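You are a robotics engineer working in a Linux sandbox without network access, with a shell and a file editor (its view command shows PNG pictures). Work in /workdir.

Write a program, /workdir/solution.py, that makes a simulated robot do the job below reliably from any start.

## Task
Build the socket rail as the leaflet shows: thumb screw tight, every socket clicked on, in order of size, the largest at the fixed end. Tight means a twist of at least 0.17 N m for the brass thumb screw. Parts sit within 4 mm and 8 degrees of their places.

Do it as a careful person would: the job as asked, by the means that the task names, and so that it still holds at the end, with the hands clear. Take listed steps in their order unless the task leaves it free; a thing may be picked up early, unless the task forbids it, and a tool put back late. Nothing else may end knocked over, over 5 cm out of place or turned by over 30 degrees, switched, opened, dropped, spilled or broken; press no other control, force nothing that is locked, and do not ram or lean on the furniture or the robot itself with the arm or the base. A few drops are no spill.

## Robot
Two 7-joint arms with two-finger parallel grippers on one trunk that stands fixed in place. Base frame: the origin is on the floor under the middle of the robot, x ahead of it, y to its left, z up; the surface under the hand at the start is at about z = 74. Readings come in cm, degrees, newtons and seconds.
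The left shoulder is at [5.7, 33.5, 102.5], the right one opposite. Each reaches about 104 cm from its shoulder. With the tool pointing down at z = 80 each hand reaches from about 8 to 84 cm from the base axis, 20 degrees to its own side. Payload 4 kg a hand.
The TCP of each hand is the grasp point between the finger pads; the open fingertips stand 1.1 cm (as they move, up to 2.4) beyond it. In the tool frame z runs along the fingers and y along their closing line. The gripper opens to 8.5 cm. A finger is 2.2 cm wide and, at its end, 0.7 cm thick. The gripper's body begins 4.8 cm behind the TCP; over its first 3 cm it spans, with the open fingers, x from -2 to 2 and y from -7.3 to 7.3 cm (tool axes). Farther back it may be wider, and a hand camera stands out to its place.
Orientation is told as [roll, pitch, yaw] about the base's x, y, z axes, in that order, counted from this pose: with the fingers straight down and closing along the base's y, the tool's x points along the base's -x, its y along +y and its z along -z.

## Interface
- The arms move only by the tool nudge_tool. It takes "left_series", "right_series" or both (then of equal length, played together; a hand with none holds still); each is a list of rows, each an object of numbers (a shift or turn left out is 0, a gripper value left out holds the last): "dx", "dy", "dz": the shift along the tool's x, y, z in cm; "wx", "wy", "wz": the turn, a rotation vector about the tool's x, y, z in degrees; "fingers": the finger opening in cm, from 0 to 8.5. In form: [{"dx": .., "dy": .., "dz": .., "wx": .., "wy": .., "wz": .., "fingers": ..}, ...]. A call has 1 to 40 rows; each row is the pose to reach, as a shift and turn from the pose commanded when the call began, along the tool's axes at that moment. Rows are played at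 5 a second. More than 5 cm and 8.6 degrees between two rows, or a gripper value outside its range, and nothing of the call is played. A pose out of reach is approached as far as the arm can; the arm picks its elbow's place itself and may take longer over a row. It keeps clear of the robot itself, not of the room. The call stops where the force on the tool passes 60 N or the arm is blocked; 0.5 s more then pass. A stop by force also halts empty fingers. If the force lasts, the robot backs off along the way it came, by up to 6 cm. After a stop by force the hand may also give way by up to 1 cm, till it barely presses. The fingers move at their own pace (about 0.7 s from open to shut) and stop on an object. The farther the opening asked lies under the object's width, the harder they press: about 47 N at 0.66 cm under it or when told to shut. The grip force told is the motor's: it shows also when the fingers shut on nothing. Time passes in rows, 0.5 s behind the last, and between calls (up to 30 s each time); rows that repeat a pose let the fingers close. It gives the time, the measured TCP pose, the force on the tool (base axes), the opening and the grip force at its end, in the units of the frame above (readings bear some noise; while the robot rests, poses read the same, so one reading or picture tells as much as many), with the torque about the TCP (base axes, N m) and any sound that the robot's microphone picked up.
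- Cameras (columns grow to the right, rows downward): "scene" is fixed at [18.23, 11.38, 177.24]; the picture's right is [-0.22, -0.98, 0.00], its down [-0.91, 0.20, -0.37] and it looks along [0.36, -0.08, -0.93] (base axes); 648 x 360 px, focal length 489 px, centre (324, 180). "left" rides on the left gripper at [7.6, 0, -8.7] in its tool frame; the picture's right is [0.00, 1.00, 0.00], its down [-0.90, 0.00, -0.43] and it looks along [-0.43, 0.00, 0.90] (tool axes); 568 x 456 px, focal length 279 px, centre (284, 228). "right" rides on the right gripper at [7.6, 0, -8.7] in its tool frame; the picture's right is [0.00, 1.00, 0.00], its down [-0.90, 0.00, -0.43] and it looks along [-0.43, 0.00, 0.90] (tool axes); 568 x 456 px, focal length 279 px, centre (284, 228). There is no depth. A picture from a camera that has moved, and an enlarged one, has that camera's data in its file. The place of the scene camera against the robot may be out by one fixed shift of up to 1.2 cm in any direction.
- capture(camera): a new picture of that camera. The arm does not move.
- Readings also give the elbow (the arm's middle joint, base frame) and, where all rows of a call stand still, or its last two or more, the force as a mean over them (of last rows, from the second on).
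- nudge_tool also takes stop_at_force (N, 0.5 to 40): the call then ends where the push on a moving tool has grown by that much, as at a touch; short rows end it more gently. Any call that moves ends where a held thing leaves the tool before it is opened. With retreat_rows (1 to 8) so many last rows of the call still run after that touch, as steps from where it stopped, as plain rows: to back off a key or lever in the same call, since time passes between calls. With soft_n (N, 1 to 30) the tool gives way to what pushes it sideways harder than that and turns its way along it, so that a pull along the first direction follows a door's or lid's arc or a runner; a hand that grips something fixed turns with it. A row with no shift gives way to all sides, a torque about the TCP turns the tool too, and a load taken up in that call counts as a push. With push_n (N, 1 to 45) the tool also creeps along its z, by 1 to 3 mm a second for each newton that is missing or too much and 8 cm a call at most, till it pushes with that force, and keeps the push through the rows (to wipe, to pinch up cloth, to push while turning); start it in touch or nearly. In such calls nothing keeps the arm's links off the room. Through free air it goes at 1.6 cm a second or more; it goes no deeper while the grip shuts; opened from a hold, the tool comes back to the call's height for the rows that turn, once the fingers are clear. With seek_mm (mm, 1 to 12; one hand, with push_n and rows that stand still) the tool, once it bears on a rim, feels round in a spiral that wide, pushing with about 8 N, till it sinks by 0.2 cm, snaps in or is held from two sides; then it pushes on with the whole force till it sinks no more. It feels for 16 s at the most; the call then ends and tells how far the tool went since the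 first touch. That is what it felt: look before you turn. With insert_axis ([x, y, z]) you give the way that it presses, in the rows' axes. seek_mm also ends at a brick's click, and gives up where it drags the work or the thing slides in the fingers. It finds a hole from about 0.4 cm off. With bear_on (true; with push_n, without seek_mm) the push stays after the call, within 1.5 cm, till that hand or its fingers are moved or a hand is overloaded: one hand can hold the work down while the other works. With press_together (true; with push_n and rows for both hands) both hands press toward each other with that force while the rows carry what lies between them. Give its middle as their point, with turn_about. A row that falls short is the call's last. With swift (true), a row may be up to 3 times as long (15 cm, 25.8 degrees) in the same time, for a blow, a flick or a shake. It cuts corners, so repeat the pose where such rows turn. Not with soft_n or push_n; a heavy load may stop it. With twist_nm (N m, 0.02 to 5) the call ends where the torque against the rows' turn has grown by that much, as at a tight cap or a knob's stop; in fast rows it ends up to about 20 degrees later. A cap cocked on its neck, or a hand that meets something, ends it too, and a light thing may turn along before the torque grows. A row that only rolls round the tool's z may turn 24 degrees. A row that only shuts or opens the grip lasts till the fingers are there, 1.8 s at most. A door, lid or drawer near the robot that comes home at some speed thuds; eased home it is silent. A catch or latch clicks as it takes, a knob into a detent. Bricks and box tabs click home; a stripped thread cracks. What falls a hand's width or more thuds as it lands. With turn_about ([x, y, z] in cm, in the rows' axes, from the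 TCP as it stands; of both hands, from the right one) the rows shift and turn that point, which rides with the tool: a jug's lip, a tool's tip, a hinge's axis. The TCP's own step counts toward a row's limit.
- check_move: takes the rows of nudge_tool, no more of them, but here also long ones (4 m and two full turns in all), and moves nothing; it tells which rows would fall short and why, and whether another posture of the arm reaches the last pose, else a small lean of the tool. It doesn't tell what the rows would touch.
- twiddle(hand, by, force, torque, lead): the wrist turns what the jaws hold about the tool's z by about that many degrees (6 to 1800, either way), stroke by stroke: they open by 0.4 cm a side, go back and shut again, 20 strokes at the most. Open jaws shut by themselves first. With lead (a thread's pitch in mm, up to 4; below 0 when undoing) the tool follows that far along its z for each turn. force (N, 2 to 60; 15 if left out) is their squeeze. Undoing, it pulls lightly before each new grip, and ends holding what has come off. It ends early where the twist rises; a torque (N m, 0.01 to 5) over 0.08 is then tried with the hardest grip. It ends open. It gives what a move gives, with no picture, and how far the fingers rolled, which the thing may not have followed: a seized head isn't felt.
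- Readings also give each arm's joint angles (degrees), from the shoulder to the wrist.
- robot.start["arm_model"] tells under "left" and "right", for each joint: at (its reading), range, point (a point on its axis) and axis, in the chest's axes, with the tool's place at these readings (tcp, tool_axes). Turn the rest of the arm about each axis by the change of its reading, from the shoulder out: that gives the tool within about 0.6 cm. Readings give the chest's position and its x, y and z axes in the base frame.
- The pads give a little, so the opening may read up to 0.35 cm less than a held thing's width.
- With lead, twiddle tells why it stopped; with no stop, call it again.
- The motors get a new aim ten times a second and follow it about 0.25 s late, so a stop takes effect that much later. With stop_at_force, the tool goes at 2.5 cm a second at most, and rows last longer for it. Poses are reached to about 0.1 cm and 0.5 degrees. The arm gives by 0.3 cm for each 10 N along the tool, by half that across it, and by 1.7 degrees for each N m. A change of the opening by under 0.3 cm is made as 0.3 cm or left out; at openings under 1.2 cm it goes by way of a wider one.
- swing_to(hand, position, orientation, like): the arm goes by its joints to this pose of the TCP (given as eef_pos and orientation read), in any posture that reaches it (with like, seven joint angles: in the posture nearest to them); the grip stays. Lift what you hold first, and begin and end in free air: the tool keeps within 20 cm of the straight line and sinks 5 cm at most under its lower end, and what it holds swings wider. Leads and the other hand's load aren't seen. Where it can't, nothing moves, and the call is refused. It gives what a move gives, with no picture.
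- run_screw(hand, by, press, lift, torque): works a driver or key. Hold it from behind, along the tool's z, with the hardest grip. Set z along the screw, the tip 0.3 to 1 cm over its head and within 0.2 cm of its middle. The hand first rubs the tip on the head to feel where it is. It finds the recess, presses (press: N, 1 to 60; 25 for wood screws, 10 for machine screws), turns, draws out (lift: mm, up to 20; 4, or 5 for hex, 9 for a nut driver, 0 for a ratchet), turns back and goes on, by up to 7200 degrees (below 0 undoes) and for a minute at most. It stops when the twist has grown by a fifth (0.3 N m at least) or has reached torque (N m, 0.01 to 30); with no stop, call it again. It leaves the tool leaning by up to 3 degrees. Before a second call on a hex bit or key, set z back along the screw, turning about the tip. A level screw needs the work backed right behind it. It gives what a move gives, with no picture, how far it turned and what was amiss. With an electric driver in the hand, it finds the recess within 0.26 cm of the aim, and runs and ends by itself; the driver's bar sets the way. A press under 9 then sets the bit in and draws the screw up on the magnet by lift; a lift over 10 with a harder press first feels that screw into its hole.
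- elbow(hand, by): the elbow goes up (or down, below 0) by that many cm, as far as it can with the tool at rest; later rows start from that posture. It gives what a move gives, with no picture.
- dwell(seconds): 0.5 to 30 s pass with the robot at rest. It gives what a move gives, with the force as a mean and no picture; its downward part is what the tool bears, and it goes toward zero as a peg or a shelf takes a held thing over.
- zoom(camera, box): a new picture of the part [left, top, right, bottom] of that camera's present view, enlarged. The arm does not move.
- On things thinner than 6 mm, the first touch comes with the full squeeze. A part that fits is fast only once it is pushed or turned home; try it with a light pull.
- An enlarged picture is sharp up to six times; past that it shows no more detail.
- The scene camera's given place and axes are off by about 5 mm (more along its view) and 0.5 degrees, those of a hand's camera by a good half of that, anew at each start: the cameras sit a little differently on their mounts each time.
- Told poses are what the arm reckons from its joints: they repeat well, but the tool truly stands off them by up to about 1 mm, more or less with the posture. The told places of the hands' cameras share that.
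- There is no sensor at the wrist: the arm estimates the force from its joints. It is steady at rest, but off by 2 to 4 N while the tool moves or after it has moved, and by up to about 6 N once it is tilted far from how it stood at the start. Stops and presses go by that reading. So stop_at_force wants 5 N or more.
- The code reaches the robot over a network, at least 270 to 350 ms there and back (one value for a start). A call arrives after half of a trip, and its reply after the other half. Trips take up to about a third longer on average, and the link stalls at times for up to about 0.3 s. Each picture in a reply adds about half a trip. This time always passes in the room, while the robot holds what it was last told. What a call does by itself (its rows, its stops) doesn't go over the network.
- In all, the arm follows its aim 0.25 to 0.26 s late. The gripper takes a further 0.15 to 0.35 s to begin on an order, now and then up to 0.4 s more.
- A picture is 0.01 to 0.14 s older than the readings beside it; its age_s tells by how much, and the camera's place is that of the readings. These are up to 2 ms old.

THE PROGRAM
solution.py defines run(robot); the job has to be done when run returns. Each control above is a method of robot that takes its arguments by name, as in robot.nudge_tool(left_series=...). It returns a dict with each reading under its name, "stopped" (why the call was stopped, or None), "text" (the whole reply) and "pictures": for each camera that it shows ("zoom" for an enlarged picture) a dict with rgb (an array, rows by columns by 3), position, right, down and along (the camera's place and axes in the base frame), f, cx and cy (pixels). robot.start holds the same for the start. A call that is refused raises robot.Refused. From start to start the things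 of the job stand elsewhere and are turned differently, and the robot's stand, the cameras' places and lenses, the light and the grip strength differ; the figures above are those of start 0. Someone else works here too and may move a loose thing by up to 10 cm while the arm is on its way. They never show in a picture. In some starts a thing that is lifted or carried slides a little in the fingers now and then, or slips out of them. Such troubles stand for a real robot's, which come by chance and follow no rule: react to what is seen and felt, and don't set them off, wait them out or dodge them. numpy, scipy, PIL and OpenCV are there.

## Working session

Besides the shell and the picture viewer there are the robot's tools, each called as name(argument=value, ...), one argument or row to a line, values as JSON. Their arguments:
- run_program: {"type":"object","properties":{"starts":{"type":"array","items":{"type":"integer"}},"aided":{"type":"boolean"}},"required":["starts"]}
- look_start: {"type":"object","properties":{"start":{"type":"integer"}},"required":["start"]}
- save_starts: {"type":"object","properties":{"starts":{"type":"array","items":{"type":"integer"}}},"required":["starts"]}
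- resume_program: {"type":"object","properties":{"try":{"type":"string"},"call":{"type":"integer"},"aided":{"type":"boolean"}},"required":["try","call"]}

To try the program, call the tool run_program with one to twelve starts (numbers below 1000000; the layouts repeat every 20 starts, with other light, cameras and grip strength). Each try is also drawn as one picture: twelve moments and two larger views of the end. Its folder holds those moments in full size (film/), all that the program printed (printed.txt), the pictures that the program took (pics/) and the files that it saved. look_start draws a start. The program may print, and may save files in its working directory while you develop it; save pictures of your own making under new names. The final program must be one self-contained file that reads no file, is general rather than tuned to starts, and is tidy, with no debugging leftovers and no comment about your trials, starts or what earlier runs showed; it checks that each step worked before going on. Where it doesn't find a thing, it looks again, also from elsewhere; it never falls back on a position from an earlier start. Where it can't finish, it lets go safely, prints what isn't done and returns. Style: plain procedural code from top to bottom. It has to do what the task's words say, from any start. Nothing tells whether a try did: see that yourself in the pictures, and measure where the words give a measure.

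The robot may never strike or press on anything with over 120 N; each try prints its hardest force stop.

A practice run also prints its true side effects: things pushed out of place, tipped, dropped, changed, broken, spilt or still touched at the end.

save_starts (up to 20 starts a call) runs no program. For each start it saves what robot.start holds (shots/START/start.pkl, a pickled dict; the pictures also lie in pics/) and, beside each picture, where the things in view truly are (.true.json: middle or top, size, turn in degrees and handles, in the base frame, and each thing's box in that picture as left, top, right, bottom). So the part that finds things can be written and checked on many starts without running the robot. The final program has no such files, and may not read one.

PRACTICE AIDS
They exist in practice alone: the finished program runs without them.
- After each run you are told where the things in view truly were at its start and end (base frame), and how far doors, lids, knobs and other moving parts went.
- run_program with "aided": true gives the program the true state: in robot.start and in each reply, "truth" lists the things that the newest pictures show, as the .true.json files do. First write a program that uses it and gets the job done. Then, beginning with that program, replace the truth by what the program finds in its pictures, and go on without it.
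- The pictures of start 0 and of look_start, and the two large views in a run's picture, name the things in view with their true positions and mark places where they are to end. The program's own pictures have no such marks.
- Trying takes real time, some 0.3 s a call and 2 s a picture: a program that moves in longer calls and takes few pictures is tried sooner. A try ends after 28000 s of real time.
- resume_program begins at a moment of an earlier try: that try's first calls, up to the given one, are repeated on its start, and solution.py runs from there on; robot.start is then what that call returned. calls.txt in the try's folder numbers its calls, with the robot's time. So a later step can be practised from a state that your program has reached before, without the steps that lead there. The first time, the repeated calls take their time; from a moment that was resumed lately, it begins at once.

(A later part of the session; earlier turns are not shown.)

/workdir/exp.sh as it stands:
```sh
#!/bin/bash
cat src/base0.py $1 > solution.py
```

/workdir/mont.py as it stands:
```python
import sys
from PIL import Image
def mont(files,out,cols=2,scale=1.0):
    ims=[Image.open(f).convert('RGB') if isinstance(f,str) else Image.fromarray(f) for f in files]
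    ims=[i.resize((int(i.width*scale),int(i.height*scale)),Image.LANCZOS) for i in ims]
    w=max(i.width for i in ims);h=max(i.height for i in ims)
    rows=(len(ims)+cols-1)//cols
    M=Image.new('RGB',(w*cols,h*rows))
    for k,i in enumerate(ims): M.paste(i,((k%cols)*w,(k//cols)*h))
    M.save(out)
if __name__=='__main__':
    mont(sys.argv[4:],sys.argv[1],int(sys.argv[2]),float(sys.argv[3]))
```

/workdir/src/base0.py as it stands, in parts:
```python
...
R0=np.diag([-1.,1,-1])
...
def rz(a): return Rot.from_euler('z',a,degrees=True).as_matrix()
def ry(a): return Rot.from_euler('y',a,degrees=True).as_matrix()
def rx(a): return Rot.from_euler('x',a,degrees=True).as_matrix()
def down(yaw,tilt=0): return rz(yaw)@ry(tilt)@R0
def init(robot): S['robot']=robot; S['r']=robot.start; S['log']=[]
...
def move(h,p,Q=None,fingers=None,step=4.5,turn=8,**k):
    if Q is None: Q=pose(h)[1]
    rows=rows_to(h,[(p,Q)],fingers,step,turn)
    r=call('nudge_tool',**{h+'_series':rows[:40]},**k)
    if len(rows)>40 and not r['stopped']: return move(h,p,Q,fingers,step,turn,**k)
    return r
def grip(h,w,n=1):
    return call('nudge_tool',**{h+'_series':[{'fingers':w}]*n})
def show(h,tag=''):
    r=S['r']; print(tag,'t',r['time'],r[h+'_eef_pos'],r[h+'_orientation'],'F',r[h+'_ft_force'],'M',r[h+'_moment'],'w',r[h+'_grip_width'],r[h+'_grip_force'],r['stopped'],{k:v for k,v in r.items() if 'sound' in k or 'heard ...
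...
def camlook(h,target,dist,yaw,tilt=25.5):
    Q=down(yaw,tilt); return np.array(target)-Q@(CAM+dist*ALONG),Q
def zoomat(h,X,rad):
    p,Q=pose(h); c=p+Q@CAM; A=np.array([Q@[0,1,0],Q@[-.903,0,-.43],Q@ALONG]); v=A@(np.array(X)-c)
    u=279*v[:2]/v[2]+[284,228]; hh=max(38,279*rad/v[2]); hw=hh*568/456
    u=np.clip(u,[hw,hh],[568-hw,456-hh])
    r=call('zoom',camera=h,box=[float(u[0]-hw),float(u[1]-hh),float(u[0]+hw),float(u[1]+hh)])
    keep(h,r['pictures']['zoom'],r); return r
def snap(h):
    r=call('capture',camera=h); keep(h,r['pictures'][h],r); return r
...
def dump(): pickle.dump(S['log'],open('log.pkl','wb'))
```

```bash
cd /workdir; ls runs runs/003*/ runs/003*/pics; cat runs/003*/printed.txt
```

```text
runs:
002_start0
003_start0

runs/003_start0/:
calls.txt
film
film.png
log.pkl
pics
printed.txt
solution.py

runs/003_start0/pics:
000_left.json
000_left.png
000_right.json
000_right.png
000_scene.json
000_scene.png
002_right.json
002_right.png
003_zoom.json
003_zoom.png
006_zoom.json
006_zoom.png
008_zoom.json
008_zoom.png
011_zoom.json
011_zoom.png
013_zoom.json
013_zoom.png
016_zoom.json
016_zoom.png
018_zoom.json
018_zoom.png
021_zoom.json
021_zoom.png
023_zoom.json
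023_zoom.png
026_zoom.json
026_zoom.png
028_zoom.json
028_zoom.png
031_zoom.json
031_zoom.png
033_zoom.json
033_zoom.png
time: 1.5
left_eef_pos: [53.04, 30.59, 102.88]
left_orientation: [0.0, 0.0, 0.1]
left_ft_force: [-0.2, 0.3, 0.6]
left_moment: [-0.03, -0.02, 0.0]
left_grip_width: 8.52
left_grip_force: 0.2
left_joint angles: [-29.0, 32.9, -55.3, 79.1, 26.9, 81.7, 154.3]
left_elbow: [25.19, 44.62, 138.1]
right_eef_pos: [50.15, -9.99, 87.15]
right_orientation: [-0.2, 0.1, -0.2]
right_ft_force: [-1.7, -1.8, -0.7]
right_moment: [0.21, -0.25, 0.12]
right_grip_width: 8.52
right_grip_force: 0.0
right_joint angles: [2.1, 43.6, -43.7, 89.4, 33.2, 60.8, 125.2]
right_elbow: [34.69, -32.7, 133.2]
right joints allow a turn about the tool's z of: [360.0, -70.0]
chest position: [-0.01, 0.02, 102.48]
chest axes: [[1.0, 0.0, 0.0001], [0.0, 1.0, 0.0], [-0.0001, 0.0, 1.0]] dict_keys([]) 0.8619482517242432 [ 50.14  -10.     87.166]
taken dict_keys(['stopped', 'text', 'taken', 'truth', 'pictures'])
5.98 times; it has an f, cx and cy of its own dict_keys(['stopped', 'text', '5.98 times; it has an f, cx and cy of its own', 'truth', 'pictures'])
[ 65.42699858 -13.          85.27870936] t 5.5 [63.7, -12.56, 85.46] [0.3, 22.4, 0.2] F [-2.2, -1.5, 1.8] M [0.1, -0.46, -0.05] w 8.52 0.0 None {}
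[ 59.66476545 -14.58340866  82.30493496] t 9.3 [59.63, -14.67, 82.41] [-0.3, -29.8, 31.4] F [0.7, -3.2, -1.6] M [0.55, 0.06, 0.38] w 8.52 0.0 None {}
[ 60.71659134 -10.36476545  82.30493496] t 13.4 [60.81, -10.3, 82.28] [0.0, -29.6, -59.1] F [-3.5, -1.3, -1.7] M [0.0, -0.45, 0.38] w 8.52 0.2 None {}
[ 62.54857852 -12.85063896  83.051     ] t 17.4 [62.54, -12.96, 83.08] [-0.2, 0.0, 31.1] F [-1.1, -0.7, -0.7] M [-0.02, -0.12, 0.1] w 8.52 0.0 None {}
[ 62.44936104 -13.24857852  83.051     ] t 21.3 [62.43, -13.14, 83.04] [0.2, -0.1, -59.1] F [-0.1, -2.1, -1.0] M [0.33, 0.05, 0.07] w 8.52 0.1 None {}
[49.02699858 -7.         85.17870936] t 24.4 [49.08, -7.13, 85.27] [0.2, 25.6, 0.3] F [-1.3, -1.0, -0.3] M [0.05, -0.28, -0.11] w 8.52 0.0 None {}
[43.80329655 -9.24843918 82.20493496] t 28.5 [43.73, -9.17, 82.2] [0.1, -29.9, 46.7] F [0.8, -2.3, 0.9] M [0.34, 0.08, 0.22] w 8.52 0.1 None {}
[43.65156082 -4.90329655 82.20493496] t 32.5 [43.68, -4.84, 82.14] [-0.2, -29.8, -43.1] F [-1.9, -2.7, -1.5] M [0.25, -0.33, 0.44] w 8.52 0.0 None {}
[ 55.62699858 -12.          85.17870936] t 35.8 [55.58, -11.93, 85.33] [0.2, 25.4, 0.1] F [-1.7, -0.7, -0.2] M [0.02, -0.2, -0.04] w 8.52 0.2 None {}
[ 52.5   -11.71   82.951] t 39.8 [53.07, -11.87, 83.4] [3.3, 5.1, 71.6] F [-1.2, -1.1, -1.6] M [0.06, -0.31, 0.1] w 8.52 0.1 None {}
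[ 52.5        -15.57730279  81.91451741] t 41.4 [52.91, -12.02, 83.31] [3.0, 3.2, 72.0] F [-0.6, -0.3, 0.5] M [-0.02, -0.05, 0.13] w 8.52 0.1 None {}
[ 48.92269721 -12.          81.91451741] t 45.2 [48.94, -11.95, 81.97] [0.1, -34.9, 0.2] F [1.5, -0.9, 0.3] M [0.17, 0.2, 0.27] w 8.52 0.0 None {}
30.127650260925293
```

```bash
cd /workdir; P=runs/003_start0/pics; python3 mont.py m1.png 3 1 $P/0{06,08,11,13,16,18}_zoom.png;  python3 mont.py m2.png 3 1 $P/0{21,23,26,28,31,33}_zoom.png
```

```text
(no output)
```

View /workdir/m1.png

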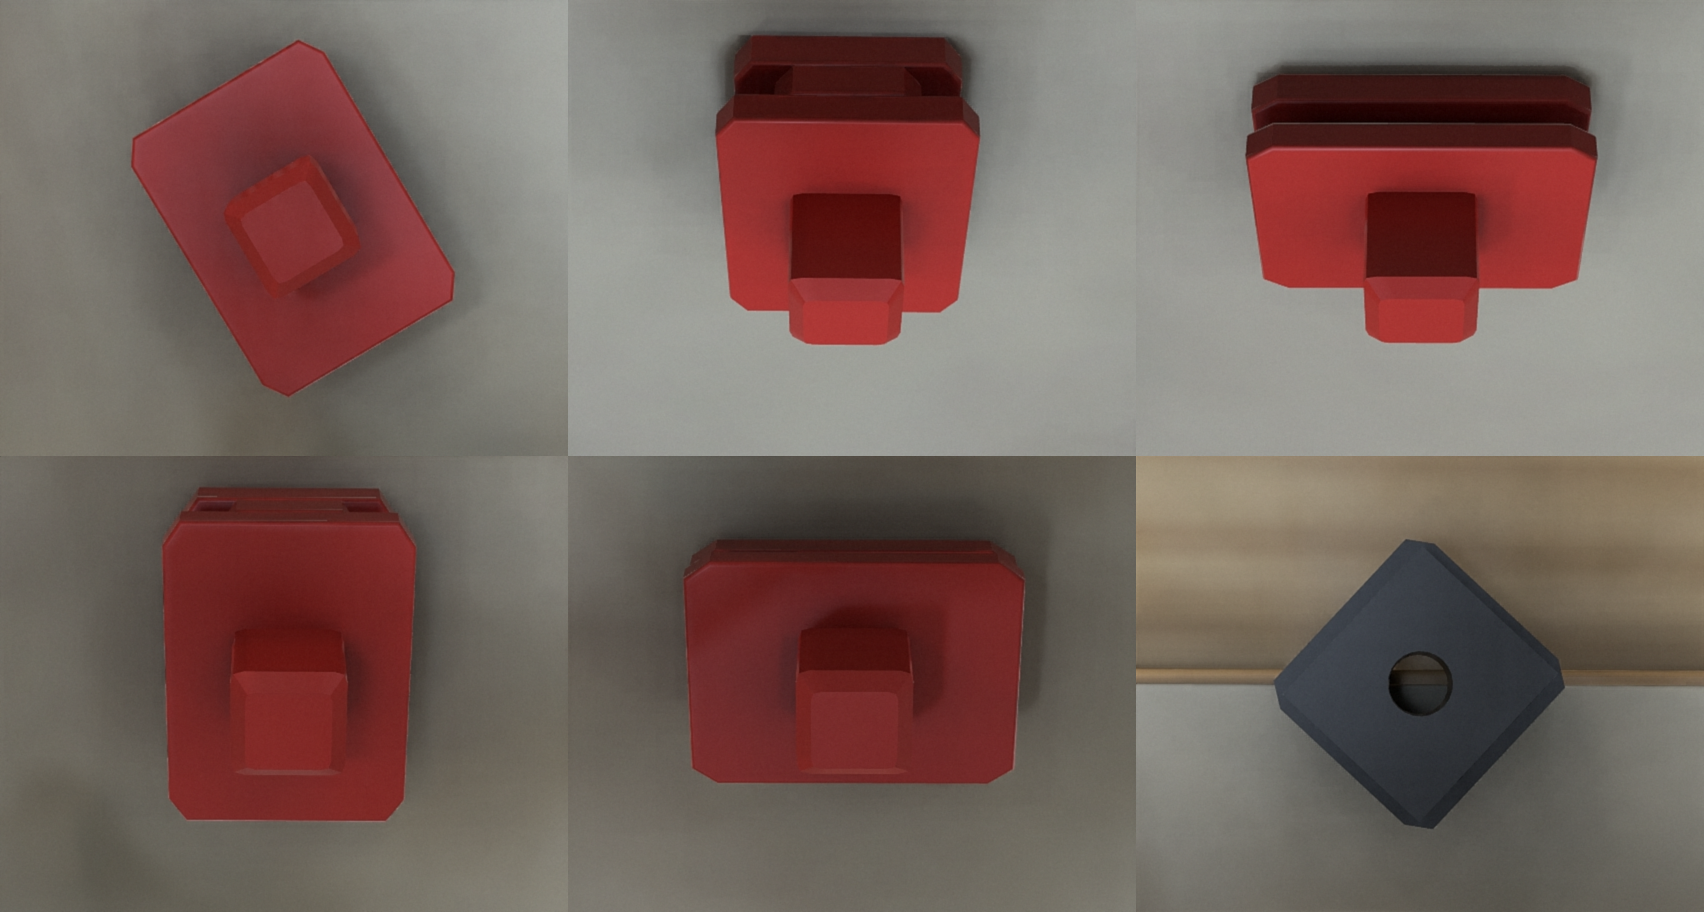

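View /workdir/m2.png

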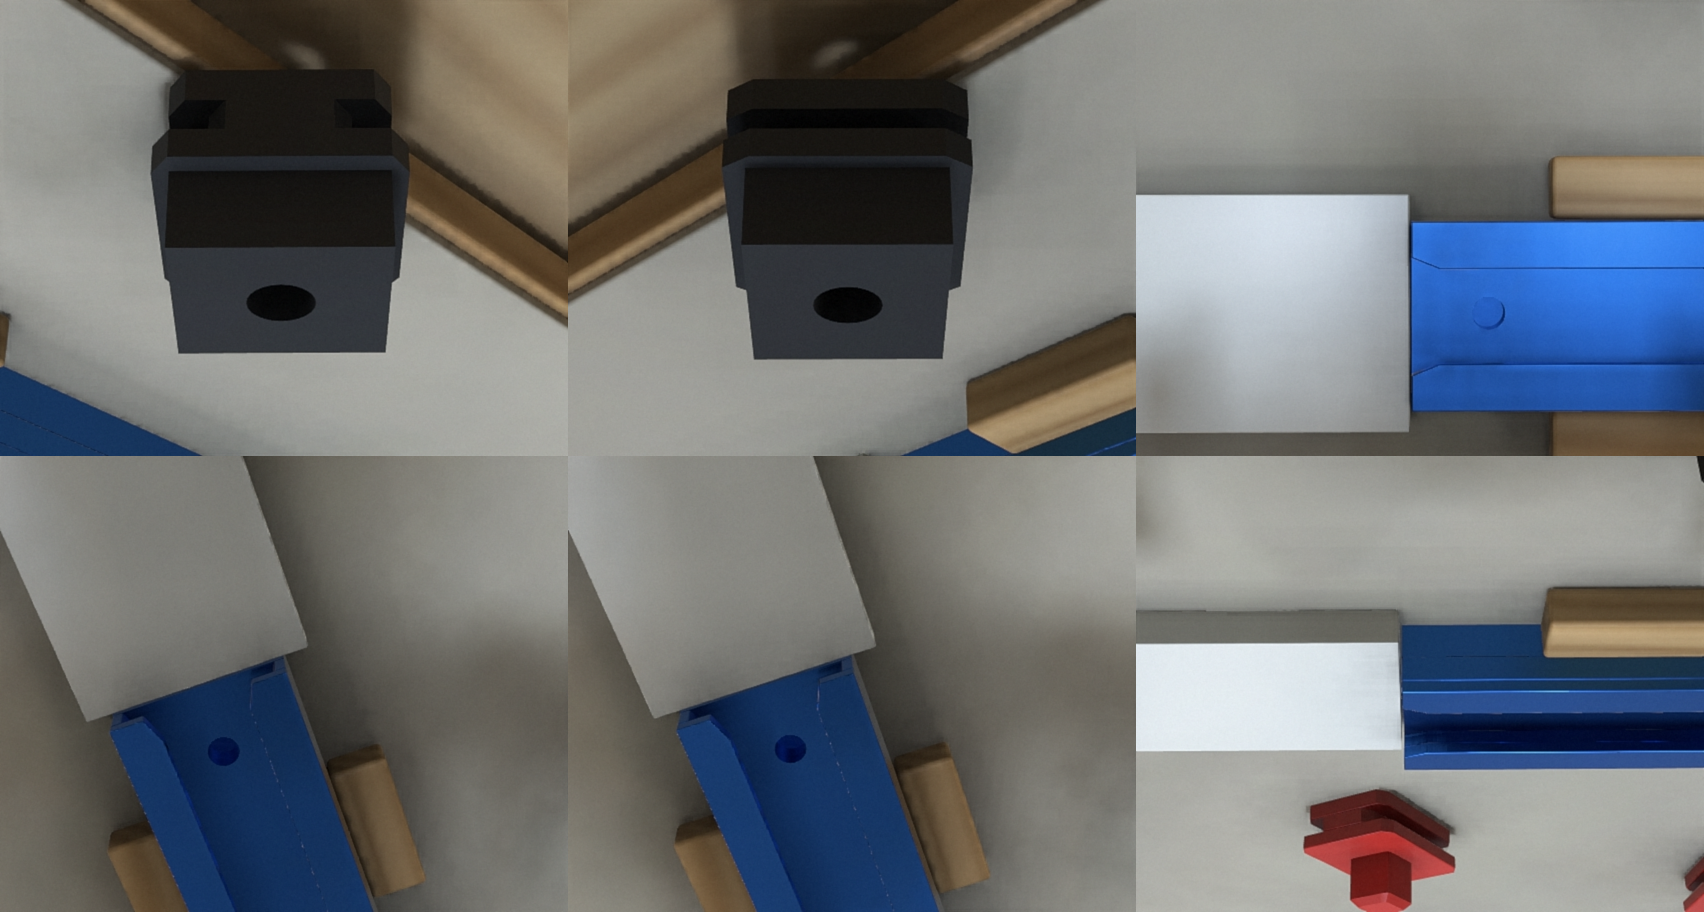

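```bash
cd /workdir; cat > e2.py <<'E'
import time
def run(robot):
    init(robot); h='left'
    def v(h,T,rad,views):
        for yaw,tilt,d in views:
            p,Q=camlook(h,T,d,yaw,tilt); r=move(h,p,Q); show(h,str(p)); zoomat(h,T,rad)
    v(h,[62.2,26.7,77.1],2.8,[(0,20,22),(0,-30,20),(90,-30,20)])
    v(h,[60.7,10.9,76.4],2.5,[(20,-20,19),(110,-30,19)])
    v(h,[61.5,33,76.4],2.5,[(0,-30,20)])
    v(h,[69.9,35.8,76.7],2.8,[(46,-30,20)])
    v(h,[60.8,39.6,75.3],2.5,[(-5,-30,19)])
    v(h,[52.5,23,76.3],4,[(0,25,20),(0,-30,19),(90,-20,19)])
    move(h,[45,30,100],down(0))
    h='right'
    v(h,[51,-33,76.3],3,[(0,25,20),(-65,-30,18),(25,-30,18),(-155,-20,18)])
    move(h,[50,-15,100],down(0))
    move('left',*camlook('left',[50,-15,108],32,0,0)) if False else None
    Q=rz(-90+0)@ry(-64.5)@R0
    move('left',[50,25,104],down(0))
    Q=rx(-90)@down(0)
    move('left',[50,15,104],Q); show('left')
    snap('left'); zoomat('left',[50,-15,110],16); zoomat('left',[50,-15,101],6)
    move('right',[50,-15,100],down(-90)); zoomat('left',[50,-15,110],16); zoomat('left',[50,-15,101],7)
    for w in (5,3,1.2,0):
        grip('right',w); show('right'); zoomat('left',[50,-15,101],7); snap('right')
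    dump()
E
./exp.sh e2.py
```

```text
(no output)
```

run_program(
  starts=[0],
)

```text
start 0: the program ran to its end; ended at 87 s after 52 calls; force stops 0; side effects: none; picture: runs/004_start0/film.png
truly, at the start (base frame, cm): red rail clip middle [65.8, -2.1, 76.4], turned -4.0 degrees; red rail clip middle [72.9, 0.2, 76.4], turned 50.0 degrees; red rail clip middle [68.4, -36.6, 75.2], turned -107.0 degrees; red rail clip middle [59.8, -31.2, 76.4], turned 52.0 degrees; red rail clip middle [62.3, -13.0, 76.4], turned -149.0 degrees; red rail clip middle [63.7, 3.9, 76.4], turned -110.0 degrees; red rail clip middle [70.1, -28.3, 76.4], turned -80.0 degrees; red rail clip middle [78.8, -29.5, 76.0], turned -173.0 degrees; black rail stop middle [45.9, -7.0, 76.3], turned -133.0 degrees; twenty-four millimetre impact socket middle [62.2, 26.7, 77.1], turned -90.0 degrees; twenty-two millimetre impact socket middle [70.1, 8.3, 77.1], turned -36.0 degrees; twenty-one millimetre impact socket middle [69.9, 35.8, 76.7], turned -134.0 degrees; nineteen millimetre impact socket middle [62.2, 20.1, 77.1], turned -90.0 degrees; seventeen millimetre impact socket middle [60.8, 39.6, 75.3], turned -12.0 degrees; fifteen millimetre impact socket middle [68.8, 20.1, 77.1], turned -90.0 degrees; thirteen millimetre impact socket middle [60.7, 10.9, 76.4], turned -70.0 degrees
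truly, at the end (base frame, cm): red rail clip middle [65.8, -2.1, 76.4], turned -4.0 degrees; red rail clip middle [72.9, 0.2, 76.4], turned 50.0 degrees; red rail clip middle [68.4, -36.6, 75.2], turned -107.0 degrees; red rail clip middle [59.8, -31.2, 76.4], turned 52.0 degrees; red rail clip middle [62.3, -13.0, 76.4], turned -149.0 degrees; red rail clip middle [63.7, 3.9, 76.4], turned -110.0 degrees; red rail clip middle [70.1, -28.3, 76.4], turned -80.0 degrees; red rail clip middle [78.8, -29.5, 76.0], turned -173.0 degrees; black rail stop middle [45.9, -7.0, 76.3], turned -133.0 degrees; twenty-four millimetre impact socket middle [62.2, 26.7, 77.1], turned -90.0 degrees; twenty-two millimetre impact socket middle [70.1, 8.3, 77.1], turned -36.0 degrees; twenty-one millimetre impact socket middle [69.9, 35.8, 76.7], turned -134.0 degrees; nineteen millimetre impact socket middle [62.2, 20.1, 77.1], turned -90.0 degrees; seventeen millimetre impact socket middle [60.8, 39.6, 75.3], turned -12.0 degrees; fifteen millimetre impact socket middle [68.8, 20.1, 77.1], turned -90.0 degrees; thirteen millimetre impact socket middle [60.7, 10.9, 76.4], turned -70.0 degrees
 84.11] [0.2, -20.4, 20.1] F [-0.9, -0.6, 1.6] M [0.23, -0.09, -0.29] w 8.52 0.1 None {}
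[62.31506511  6.46264507 83.43897684] t 17.7 [61.98, 6.61, 83.4] [0.7, -29.4, 106.2] F [2.0, 1.3, -0.1] M [-0.15, 0.23, 0.06] w 8.52 0.0 None {}
[55.9539746  33.         84.00599778] t 22.6 [55.95, 32.96, 84.1] [0.2, -30.1, -0.1] F [1.5, 0.7, 1.1] M [0.13, 0.33, 0.01] w 8.52 0.0 None {}
[66.04740703 31.81052319 84.30599778] t 25.4 [66.06, 31.83, 84.22] [-0.1, -29.7, 46.5] F [1.1, 0.7, 0.4] M [-0.07, 0.09, -0.2] w 8.52 0.0 None {}
[56.09583467 40.01156114 82.33897684] t 29.0 [58.8, 37.18, 82.67] [0.8, -29.9, 6.6] F [0.6, -0.4, -0.2] M [0.19, 0.09, -0.21] w 8.52 0.0 stopped in row 7 (left hand): the arm was blocked (upper arm on something outside); the commanded pose is now the measured one {}
[55.54939914 23.         85.20565915] t 32.8 [55.65, 23.06, 85.21] [0.1, 25.0, 0.2] F [1.7, 0.5, 1.3] M [0.04, 0.08, 0.02] w 8.52 0.0 None {}
[47.77786552 23.         83.33897684] t 36.9 [47.67, 22.92, 83.32] [0.0, -30.1, 0.0] F [-0.2, -0.1, 2.8] M [0.16, 0.09, -0.06] w 8.52 0.1 None {}
[52.5        19.57191085 84.05202901] t 40.8 [52.54, 19.6, 84.09] [0.3, -19.9, 89.6] F [0.8, 1.6, 0.5] M [-0.29, 0.14, -0.13] w 8.52 0.0 None {}
[ 54.04939914 -33.          85.20565915] t 46.6 [54.03, -33.03, 85.17] [0.3, 25.3, 0.1] F [-1.6, -0.6, -0.5] M [0.07, -0.24, -0.19] w 8.52 0.1 None {}
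[ 49.35253108 -29.46699151  82.7719559 ] t 50.2 [49.46, -29.49, 82.74] [0.1, -30.2, -65.0] F [-1.8, -1.1, -2.3] M [-0.02, -0.23, 0.4] w 8.52 0.1 None {}
[ 47.46699151 -34.64746892  82.7719559 ] t 54.7 [47.41, -34.62, 82.82] [-0.3, -30.4, 25.2] F [1.7, -0.2, 1.4] M [0.08, 0.3, 0.28] w 8.52 0.1 None {}
[ 53.46078618 -31.85251656  83.35055524] t 60.0 [52.39, -32.23, 83.2] [-2.9, -21.2, 171.7] F [-4.4, -2.0, 0.1] M [0.08, -0.69, -0.27] w 8.52 0.0 None {}
 t 69.2 [49.92, 21.7, 104.07] [-26.4, 0.1, -0.3] F [1.7, 2.1, 3.4] M [-0.08, 0.29, -0.02] w 8.52 0.1 stopped in row 5 (left hand): the arm was blocked (upper arm on something outside); the commanded pose is now the measured one {}
 t 77.3 [50.0, -15.03, 100.0] [0.1, 0.0, -89.9] F [-1.8, -1.9, -2.0] M [0.23, -0.28, 0.08] w 5.04 0.1 None {}
 t 80.0 [50.04, -14.97, 99.99] [0.1, 0.0, -89.9] F [-1.1, -2.1, -1.8] M [0.27, -0.2, 0.14] w 3.03 0.0 None {}
 t 82.8 [50.04, -15.01, 100.0] [0.1, 0.1, -89.9] F [-1.4, -1.7, -1.6] M [0.19, -0.24, 0.16] w 1.23 0.0 None {}
 t 85.6 [50.06, -14.96, 99.98] [0.1, 0.1, -89.9] F [-1.7, -1.7, -1.6] M [0.2, -0.31, 0.1] w 0.0 34.7 None {}
```

```bash
cd /workdir; cat runs/004*/printed.txt | cut -c1-150; cat > lg.py <<'E'
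import pickle,sys,glob
from mont import mont
def load(n): return pickle.load(open(glob.glob(f'runs/{n:03d}_*/log.pkl')[0],'rb'))
if __name__=='__main__':
    L=load(int(sys.argv[1])); idx=eval(sys.argv[2]); print(len(L))
    mont([L[i]['pic']['rgb'] for i in idx],sys.argv[3],int(sys.argv[4]),float(sys.argv[5]))
E
python3 lg.py 4 'range(0,9)' m1.png 3 0.9;python3 lg.py 4 'range(9,15)' m2.png 3 0.9;python3 lg.py 4 '[16,17,18,19,24,25]' m3.png 3 1
```

```text
[64.27116865 26.7        88.22876527] t 1.8 [64.31, 26.7, 88.25] [-0.1, 20.0, 0.1] F [-0.7, 0.5, 0.7] M [0.04, -0.27, 0.11] w 8.52 0.2 None {}
[56.6539746  26.7        84.70599778] t 5.4 [56.63, 26.76, 84.71] [0.0, -30.1, -0.1] F [0.7, 1.1, 1.2] M [0.07, 0.2, -0.18] w 8.52 0.1 None {}
[62.2        21.1539746  84.70599778] t 9.3 [62.18, 21.06, 84.68] [0.2, -30.0, 89.7] F [1.5, 0.7, 1.4] M [-0.2, 0.11, -0.04] w 8.52 0.1 None {}
[57.47864993  9.72752446 84.15202901] t 12.7 [57.57, 9.8, 84.11] [0.2, -20.4, 20.1] F [-0.9, -0.6, 1.6] M [0.23, -0.09, -0.29] w 8.52 0.1 None {}
[62.31506511  6.46264507 83.43897684] t 17.7 [61.98, 6.61, 83.4] [0.7, -29.4, 106.2] F [2.0, 1.3, -0.1] M [-0.15, 0.23, 0.06] w 8.52 0.0 None {}
[55.9539746  33.         84.00599778] t 22.6 [55.95, 32.96, 84.1] [0.2, -30.1, -0.1] F [1.5, 0.7, 1.1] M [0.13, 0.33, 0.01] w 8.52 0.0 None {}
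[66.04740703 31.81052319 84.30599778] t 25.4 [66.06, 31.83, 84.22] [-0.1, -29.7, 46.5] F [1.1, 0.7, 0.4] M [-0.07, 0.09, -0.2] w 8.52 0.0 None {}
[56.09583467 40.01156114 82.33897684] t 29.0 [58.8, 37.18, 82.67] [0.8, -29.9, 6.6] F [0.6, -0.4, -0.2] M [0.19, 0.09, -0.21] w 8.52 0.0 stopped in ro
[55.54939914 23.         85.20565915] t 32.8 [55.65, 23.06, 85.21] [0.1, 25.0, 0.2] F [1.7, 0.5, 1.3] M [0.04, 0.08, 0.02] w 8.52 0.0 None {}
[47.77786552 23.         83.33897684] t 36.9 [47.67, 22.92, 83.32] [0.0, -30.1, 0.0] F [-0.2, -0.1, 2.8] M [0.16, 0.09, -0.06] w 8.52 0.1 None {}
[52.5        19.57191085 84.05202901] t 40.8 [52.54, 19.6, 84.09] [0.3, -19.9, 89.6] F [0.8, 1.6, 0.5] M [-0.29, 0.14, -0.13] w 8.52 0.0 None {}
[ 54.04939914 -33.          85.20565915] t 46.6 [54.03, -33.03, 85.17] [0.3, 25.3, 0.1] F [-1.6, -0.6, -0.5] M [0.07, -0.24, -0.19] w 8.52 0.1 None {}
[ 49.35253108 -29.46699151  82.7719559 ] t 50.2 [49.46, -29.49, 82.74] [0.1, -30.2, -65.0] F [-1.8, -1.1, -2.3] M [-0.02, -0.23, 0.4] w 8.52 0.1 None 
[ 47.46699151 -34.64746892  82.7719559 ] t 54.7 [47.41, -34.62, 82.82] [-0.3, -30.4, 25.2] F [1.7, -0.2, 1.4] M [0.08, 0.3, 0.28] w 8.52 0.1 None {}
[ 53.46078618 -31.85251656  83.35055524] t 60.0 [52.39, -32.23, 83.2] [-2.9, -21.2, 171.7] F [-4.4, -2.0, 0.1] M [0.08, -0.69, -0.27] w 8.52 0.0 None 
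 t 69.2 [49.92, 21.7, 104.07] [-26.4, 0.1, -0.3] F [1.7, 2.1, 3.4] M [-0.08, 0.29, -0.02] w 8.52 0.1 stopped in row 5 (left hand): the arm was blocked
 t 77.3 [50.0, -15.03, 100.0] [0.1, 0.0, -89.9] F [-1.8, -1.9, -2.0] M [0.23, -0.28, 0.08] w 5.04 0.1 None {}
 t 80.0 [50.04, -14.97, 99.99] [0.1, 0.0, -89.9] F [-1.1, -2.1, -1.8] M [0.27, -0.2, 0.14] w 3.03 0.0 None {}
 t 82.8 [50.04, -15.01, 100.0] [0.1, 0.1, -89.9] F [-1.4, -1.7, -1.6] M [0.19, -0.24, 0.16] w 1.23 0.0 None {}
 t 85.6 [50.06, -14.96, 99.98] [0.1, 0.1, -89.9] F [-1.7, -1.7, -1.6] M [0.2, -0.31, 0.1] w 0.0 34.7 None {}
28
28
28
```

View /workdir/runs/004_start0/film.png

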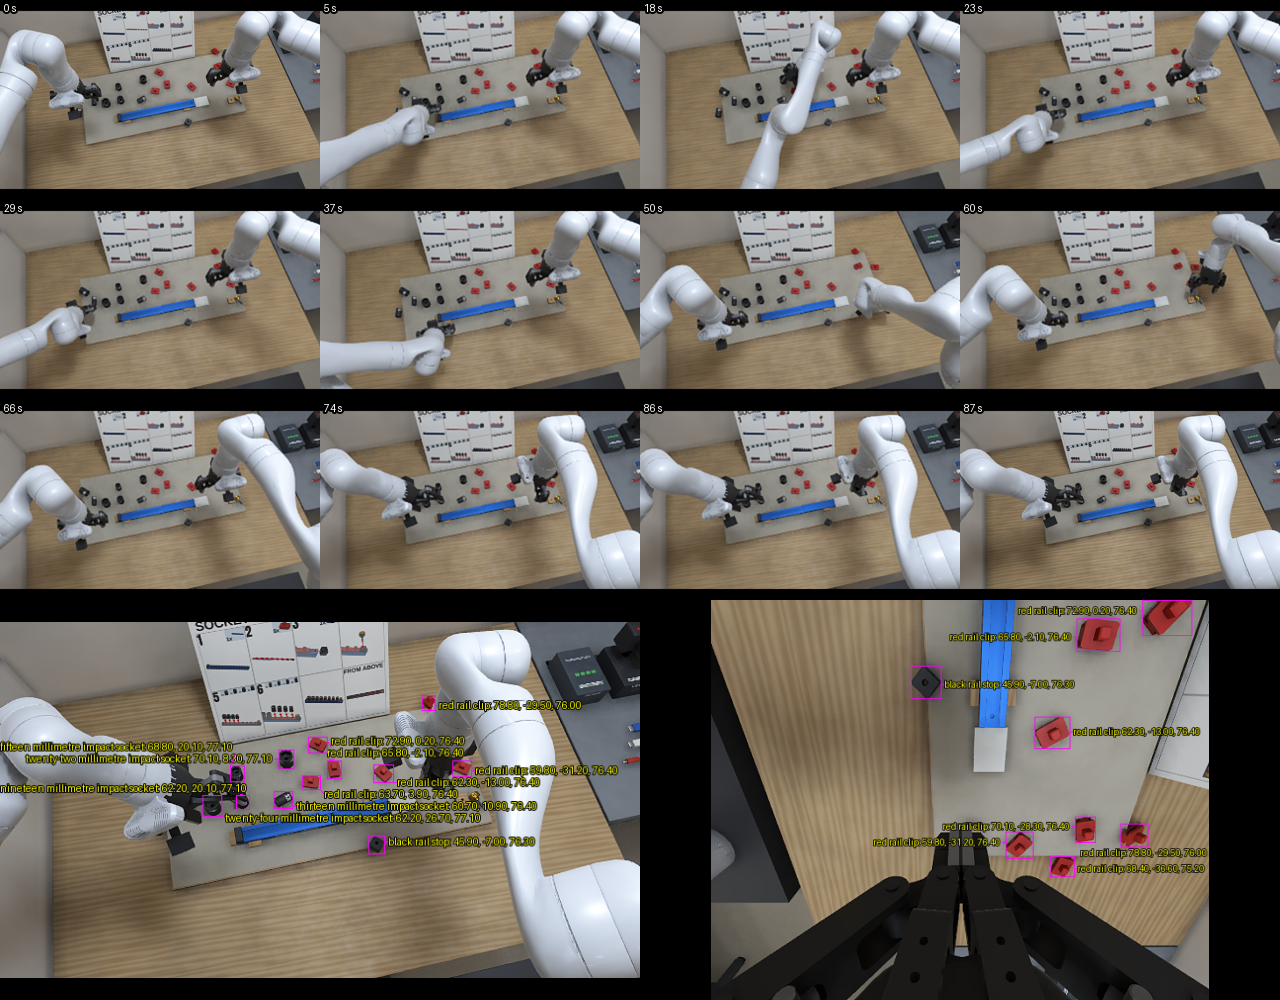

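View /workdir/m1.png

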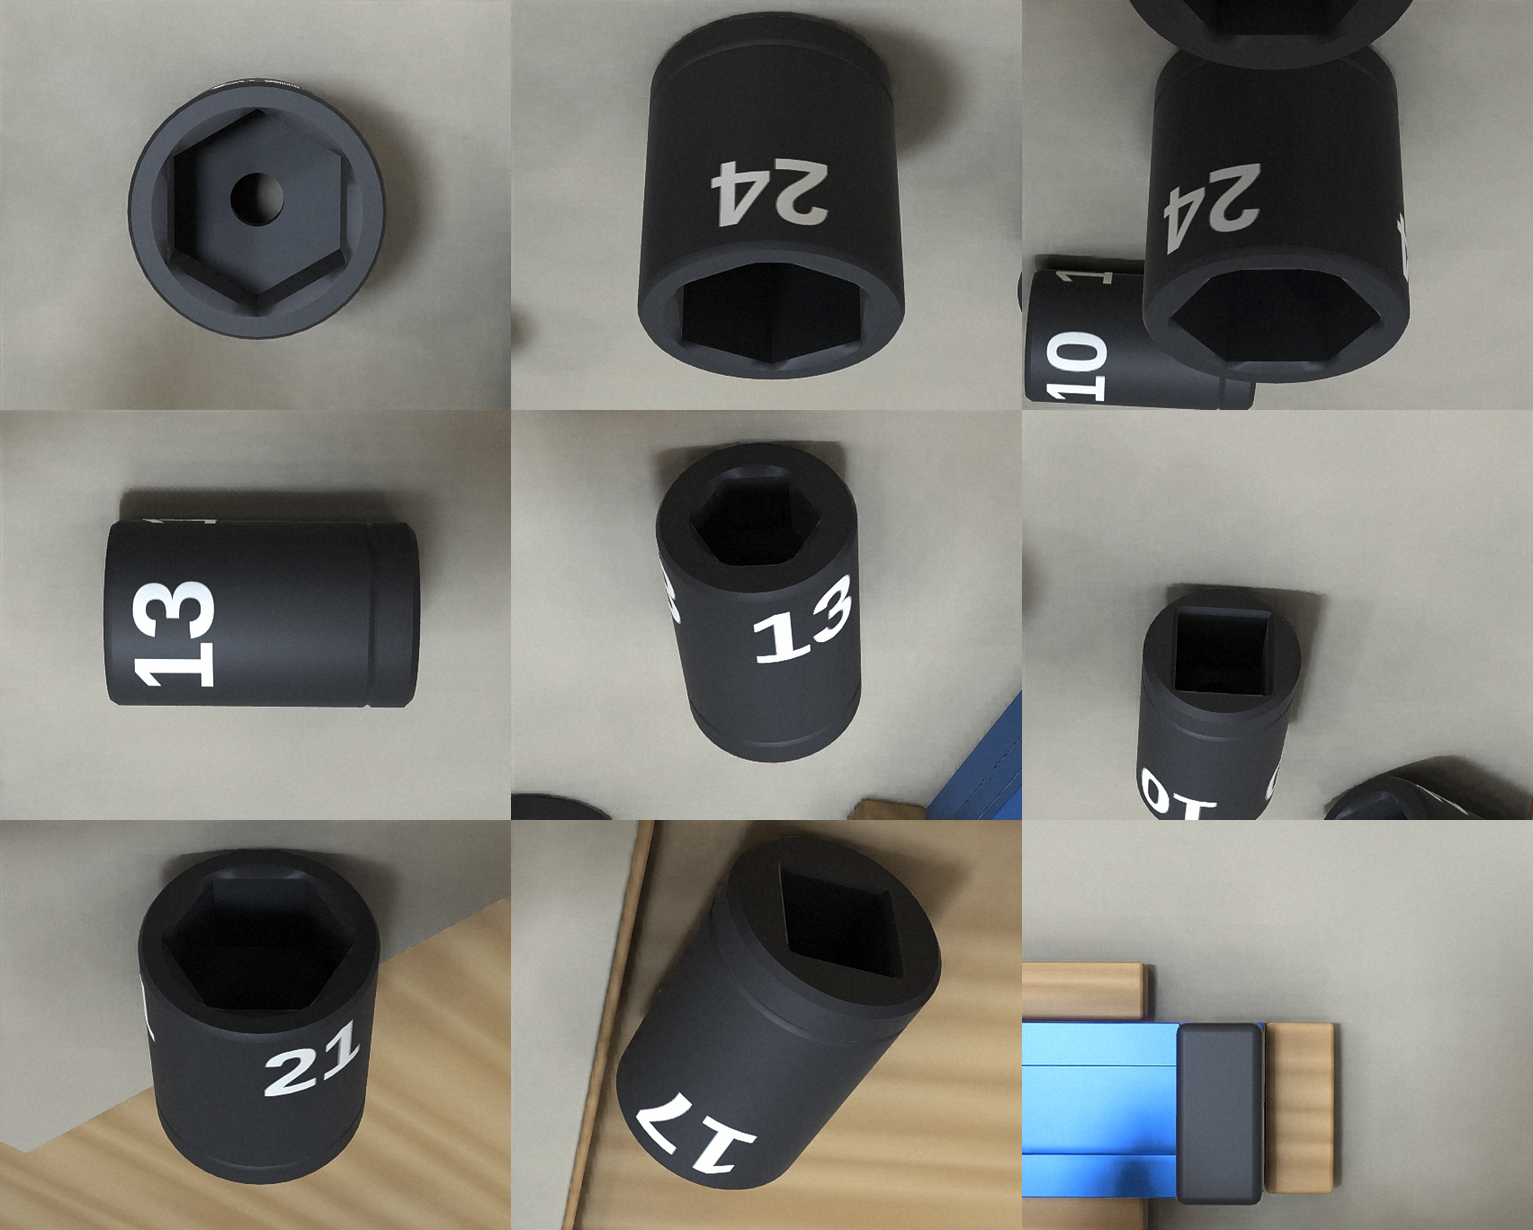

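View /workdir/m2.png

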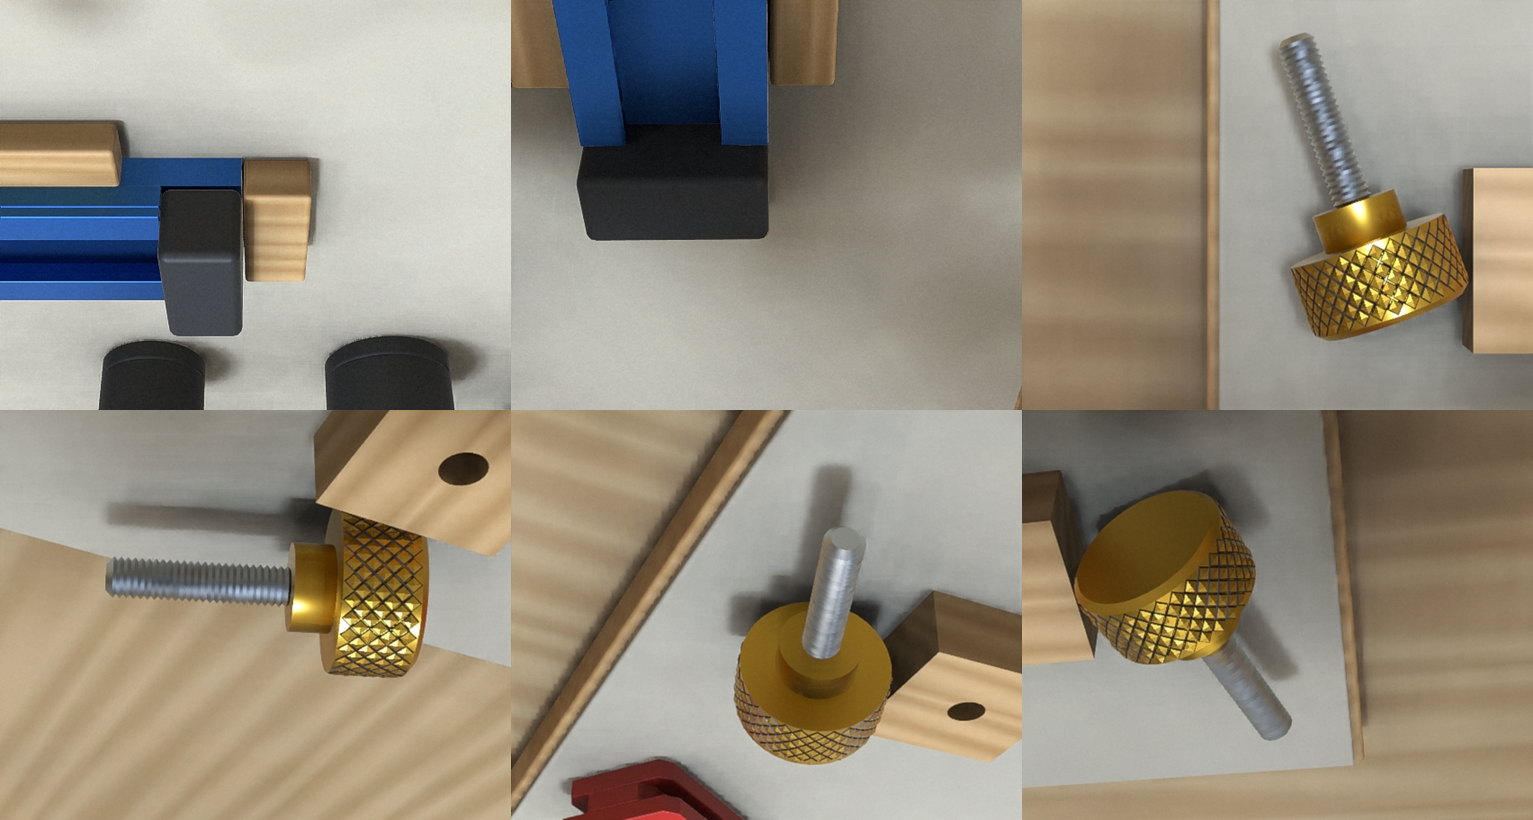

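```bash
cd /workdir; python3 -c "
from lg import *
L=load(4)
for i,l in enumerate(L[:17]): print(i,l['r']['left_elbow'],l['r']['left_joint angles'],l['r']['right_elbow'],l['r']['right_joint angles'])
"
```

```text
0 [44.91, 36.29, 118.12] [-3.8, 68.8, -43.0, 30.7, 33.5, 107.0, 162.5] [27.11, -38.58, 138.4] [-12.9, 32.0, -50.8, 80.8, 24.7, 78.8, 141.4]
1 [29.41, 42.31, 136.2] [-20.1, 37.3, -42.4, 121.0, 96.9, 28.8, 81.6] [27.2, -38.6, 138.4] [-12.9, 32.0, -50.8, 80.7, 24.7, 78.8, 141.5]
2 [41.3, 25.41, 124.11] [13.2, 59.5, -30.2, 61.4, 50.1, 87.3, 42.8] [27.1, -38.6, 138.41] [-12.9, 32.0, -50.8, 80.8, 24.7, 78.8, 141.5]
3 [37.9, 30.89, 129.79] [5.1, 50.1, -48.5, 93.0, 67.1, 59.0, 79.2] [27.1, -38.6, 138.41] [-12.9, 32.0, -50.8, 80.8, 24.7, 78.8, 141.5]
4 [41.19, 10.51, 107.3] [33.7, 84.2, -53.2, 1.7, 72.7, 117.5, 44.1] [27.2, -38.59, 138.39] [-12.9, 32.0, -50.8, 80.8, 24.7, 78.8, 141.5]
5 [29.88, 58.22, 126.3] [-44.9, 56.4, -73.1, 123.1, 102.9, 52.7, 93.0] [27.2, -38.59, 138.39] [-12.9, 32.0, -50.8, 80.7, 24.6, 78.8, 141.5]
6 [40.3, 45.4, 123.39] [-18.5, 61.0, -62.6, 90.5, 87.9, 75.9, 65.8] [27.11, -38.6, 138.4] [-12.9, 32.0, -50.8, 80.8, 24.7, 78.8, 141.4]
7 [29.99, 57.29, 127.01] [-43.9, 55.1, -65.2, 117.9, 102.6, 48.8, 91.3] [27.11, -38.5, 138.39] [-12.7, 31.9, -50.8, 80.7, 24.6, 78.9, 141.3]
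8 [44.4, 42.61, 116.8] [-12.8, 70.9, -67.0, 56.8, 45.8, 102.2, 140.9] [27.11, -38.5, 138.39] [-12.7, 31.9, -50.8, 80.7, 24.6, 78.9, 141.3]
9 [33.4, 45.6, 131.79] [-23.1, 46.5, -64.8, 134.9, 106.3, 53.5, 61.9] [27.11, -38.6, 138.4] [-12.7, 31.9, -50.8, 80.7, 24.6, 78.9, 141.3]
10 [40.22, 34.4, 126.99] [-1.1, 55.1, -53.5, 86.5, 56.5, 81.2, 24.6] [27.11, -38.61, 138.5] [-12.7, 31.9, -50.8, 80.7, 24.6, 78.9, 141.3]
11 [28.29, 56.91, 129.11] [-44.7, 51.7, -99.7, 98.1, 51.0, 92.1, 122.3] [40.22, -44.8, 124.0] [-17.9, 59.8, -41.9, 64.1, 28.7, 92.6, 159.4]
12 [28.3, 56.8, 129.09] [-44.7, 51.7, -99.6, 98.0, 50.9, 92.1, 122.4] [27.09, -19.81, 136.4] [33.2, 36.1, 11.1, 113.5, 41.0, 37.8, 56.5]
13 [28.31, 56.9, 129.1] [-44.7, 51.7, -99.7, 98.1, 50.9, 92.1, 122.4] [33.19, -18.19, 130.99] [30.4, 46.5, 70.9, 137.5, 82.7, -65.4, 132.7]
14 [28.31, 56.9, 129.1] [-44.7, 51.7, -99.7, 98.1, 50.9, 92.1, 122.4] [37.61, -35.22, 130.19] [-2.9, 48.8, -0.9, 76.6, 175.4, -75.4, 175.4]
15 [31.49, 59.39, 123.08] [-43.9, 61.5, -105.8, 87.6, 44.8, 84.1, 127.4] [19.7, -18.1, 139.4] [49.4, 28.2, 42.7, 84.5, 160.8, -74.6, -5.1]
16 [31.49, 59.39, 123.08] [-43.9, 61.5, -105.8, 87.6, 44.8, 84.1, 127.4] [19.7, -18.1, 139.4] [49.4, 28.2, 42.7, 84.5, 160.8, -74.6, -5.1]
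```

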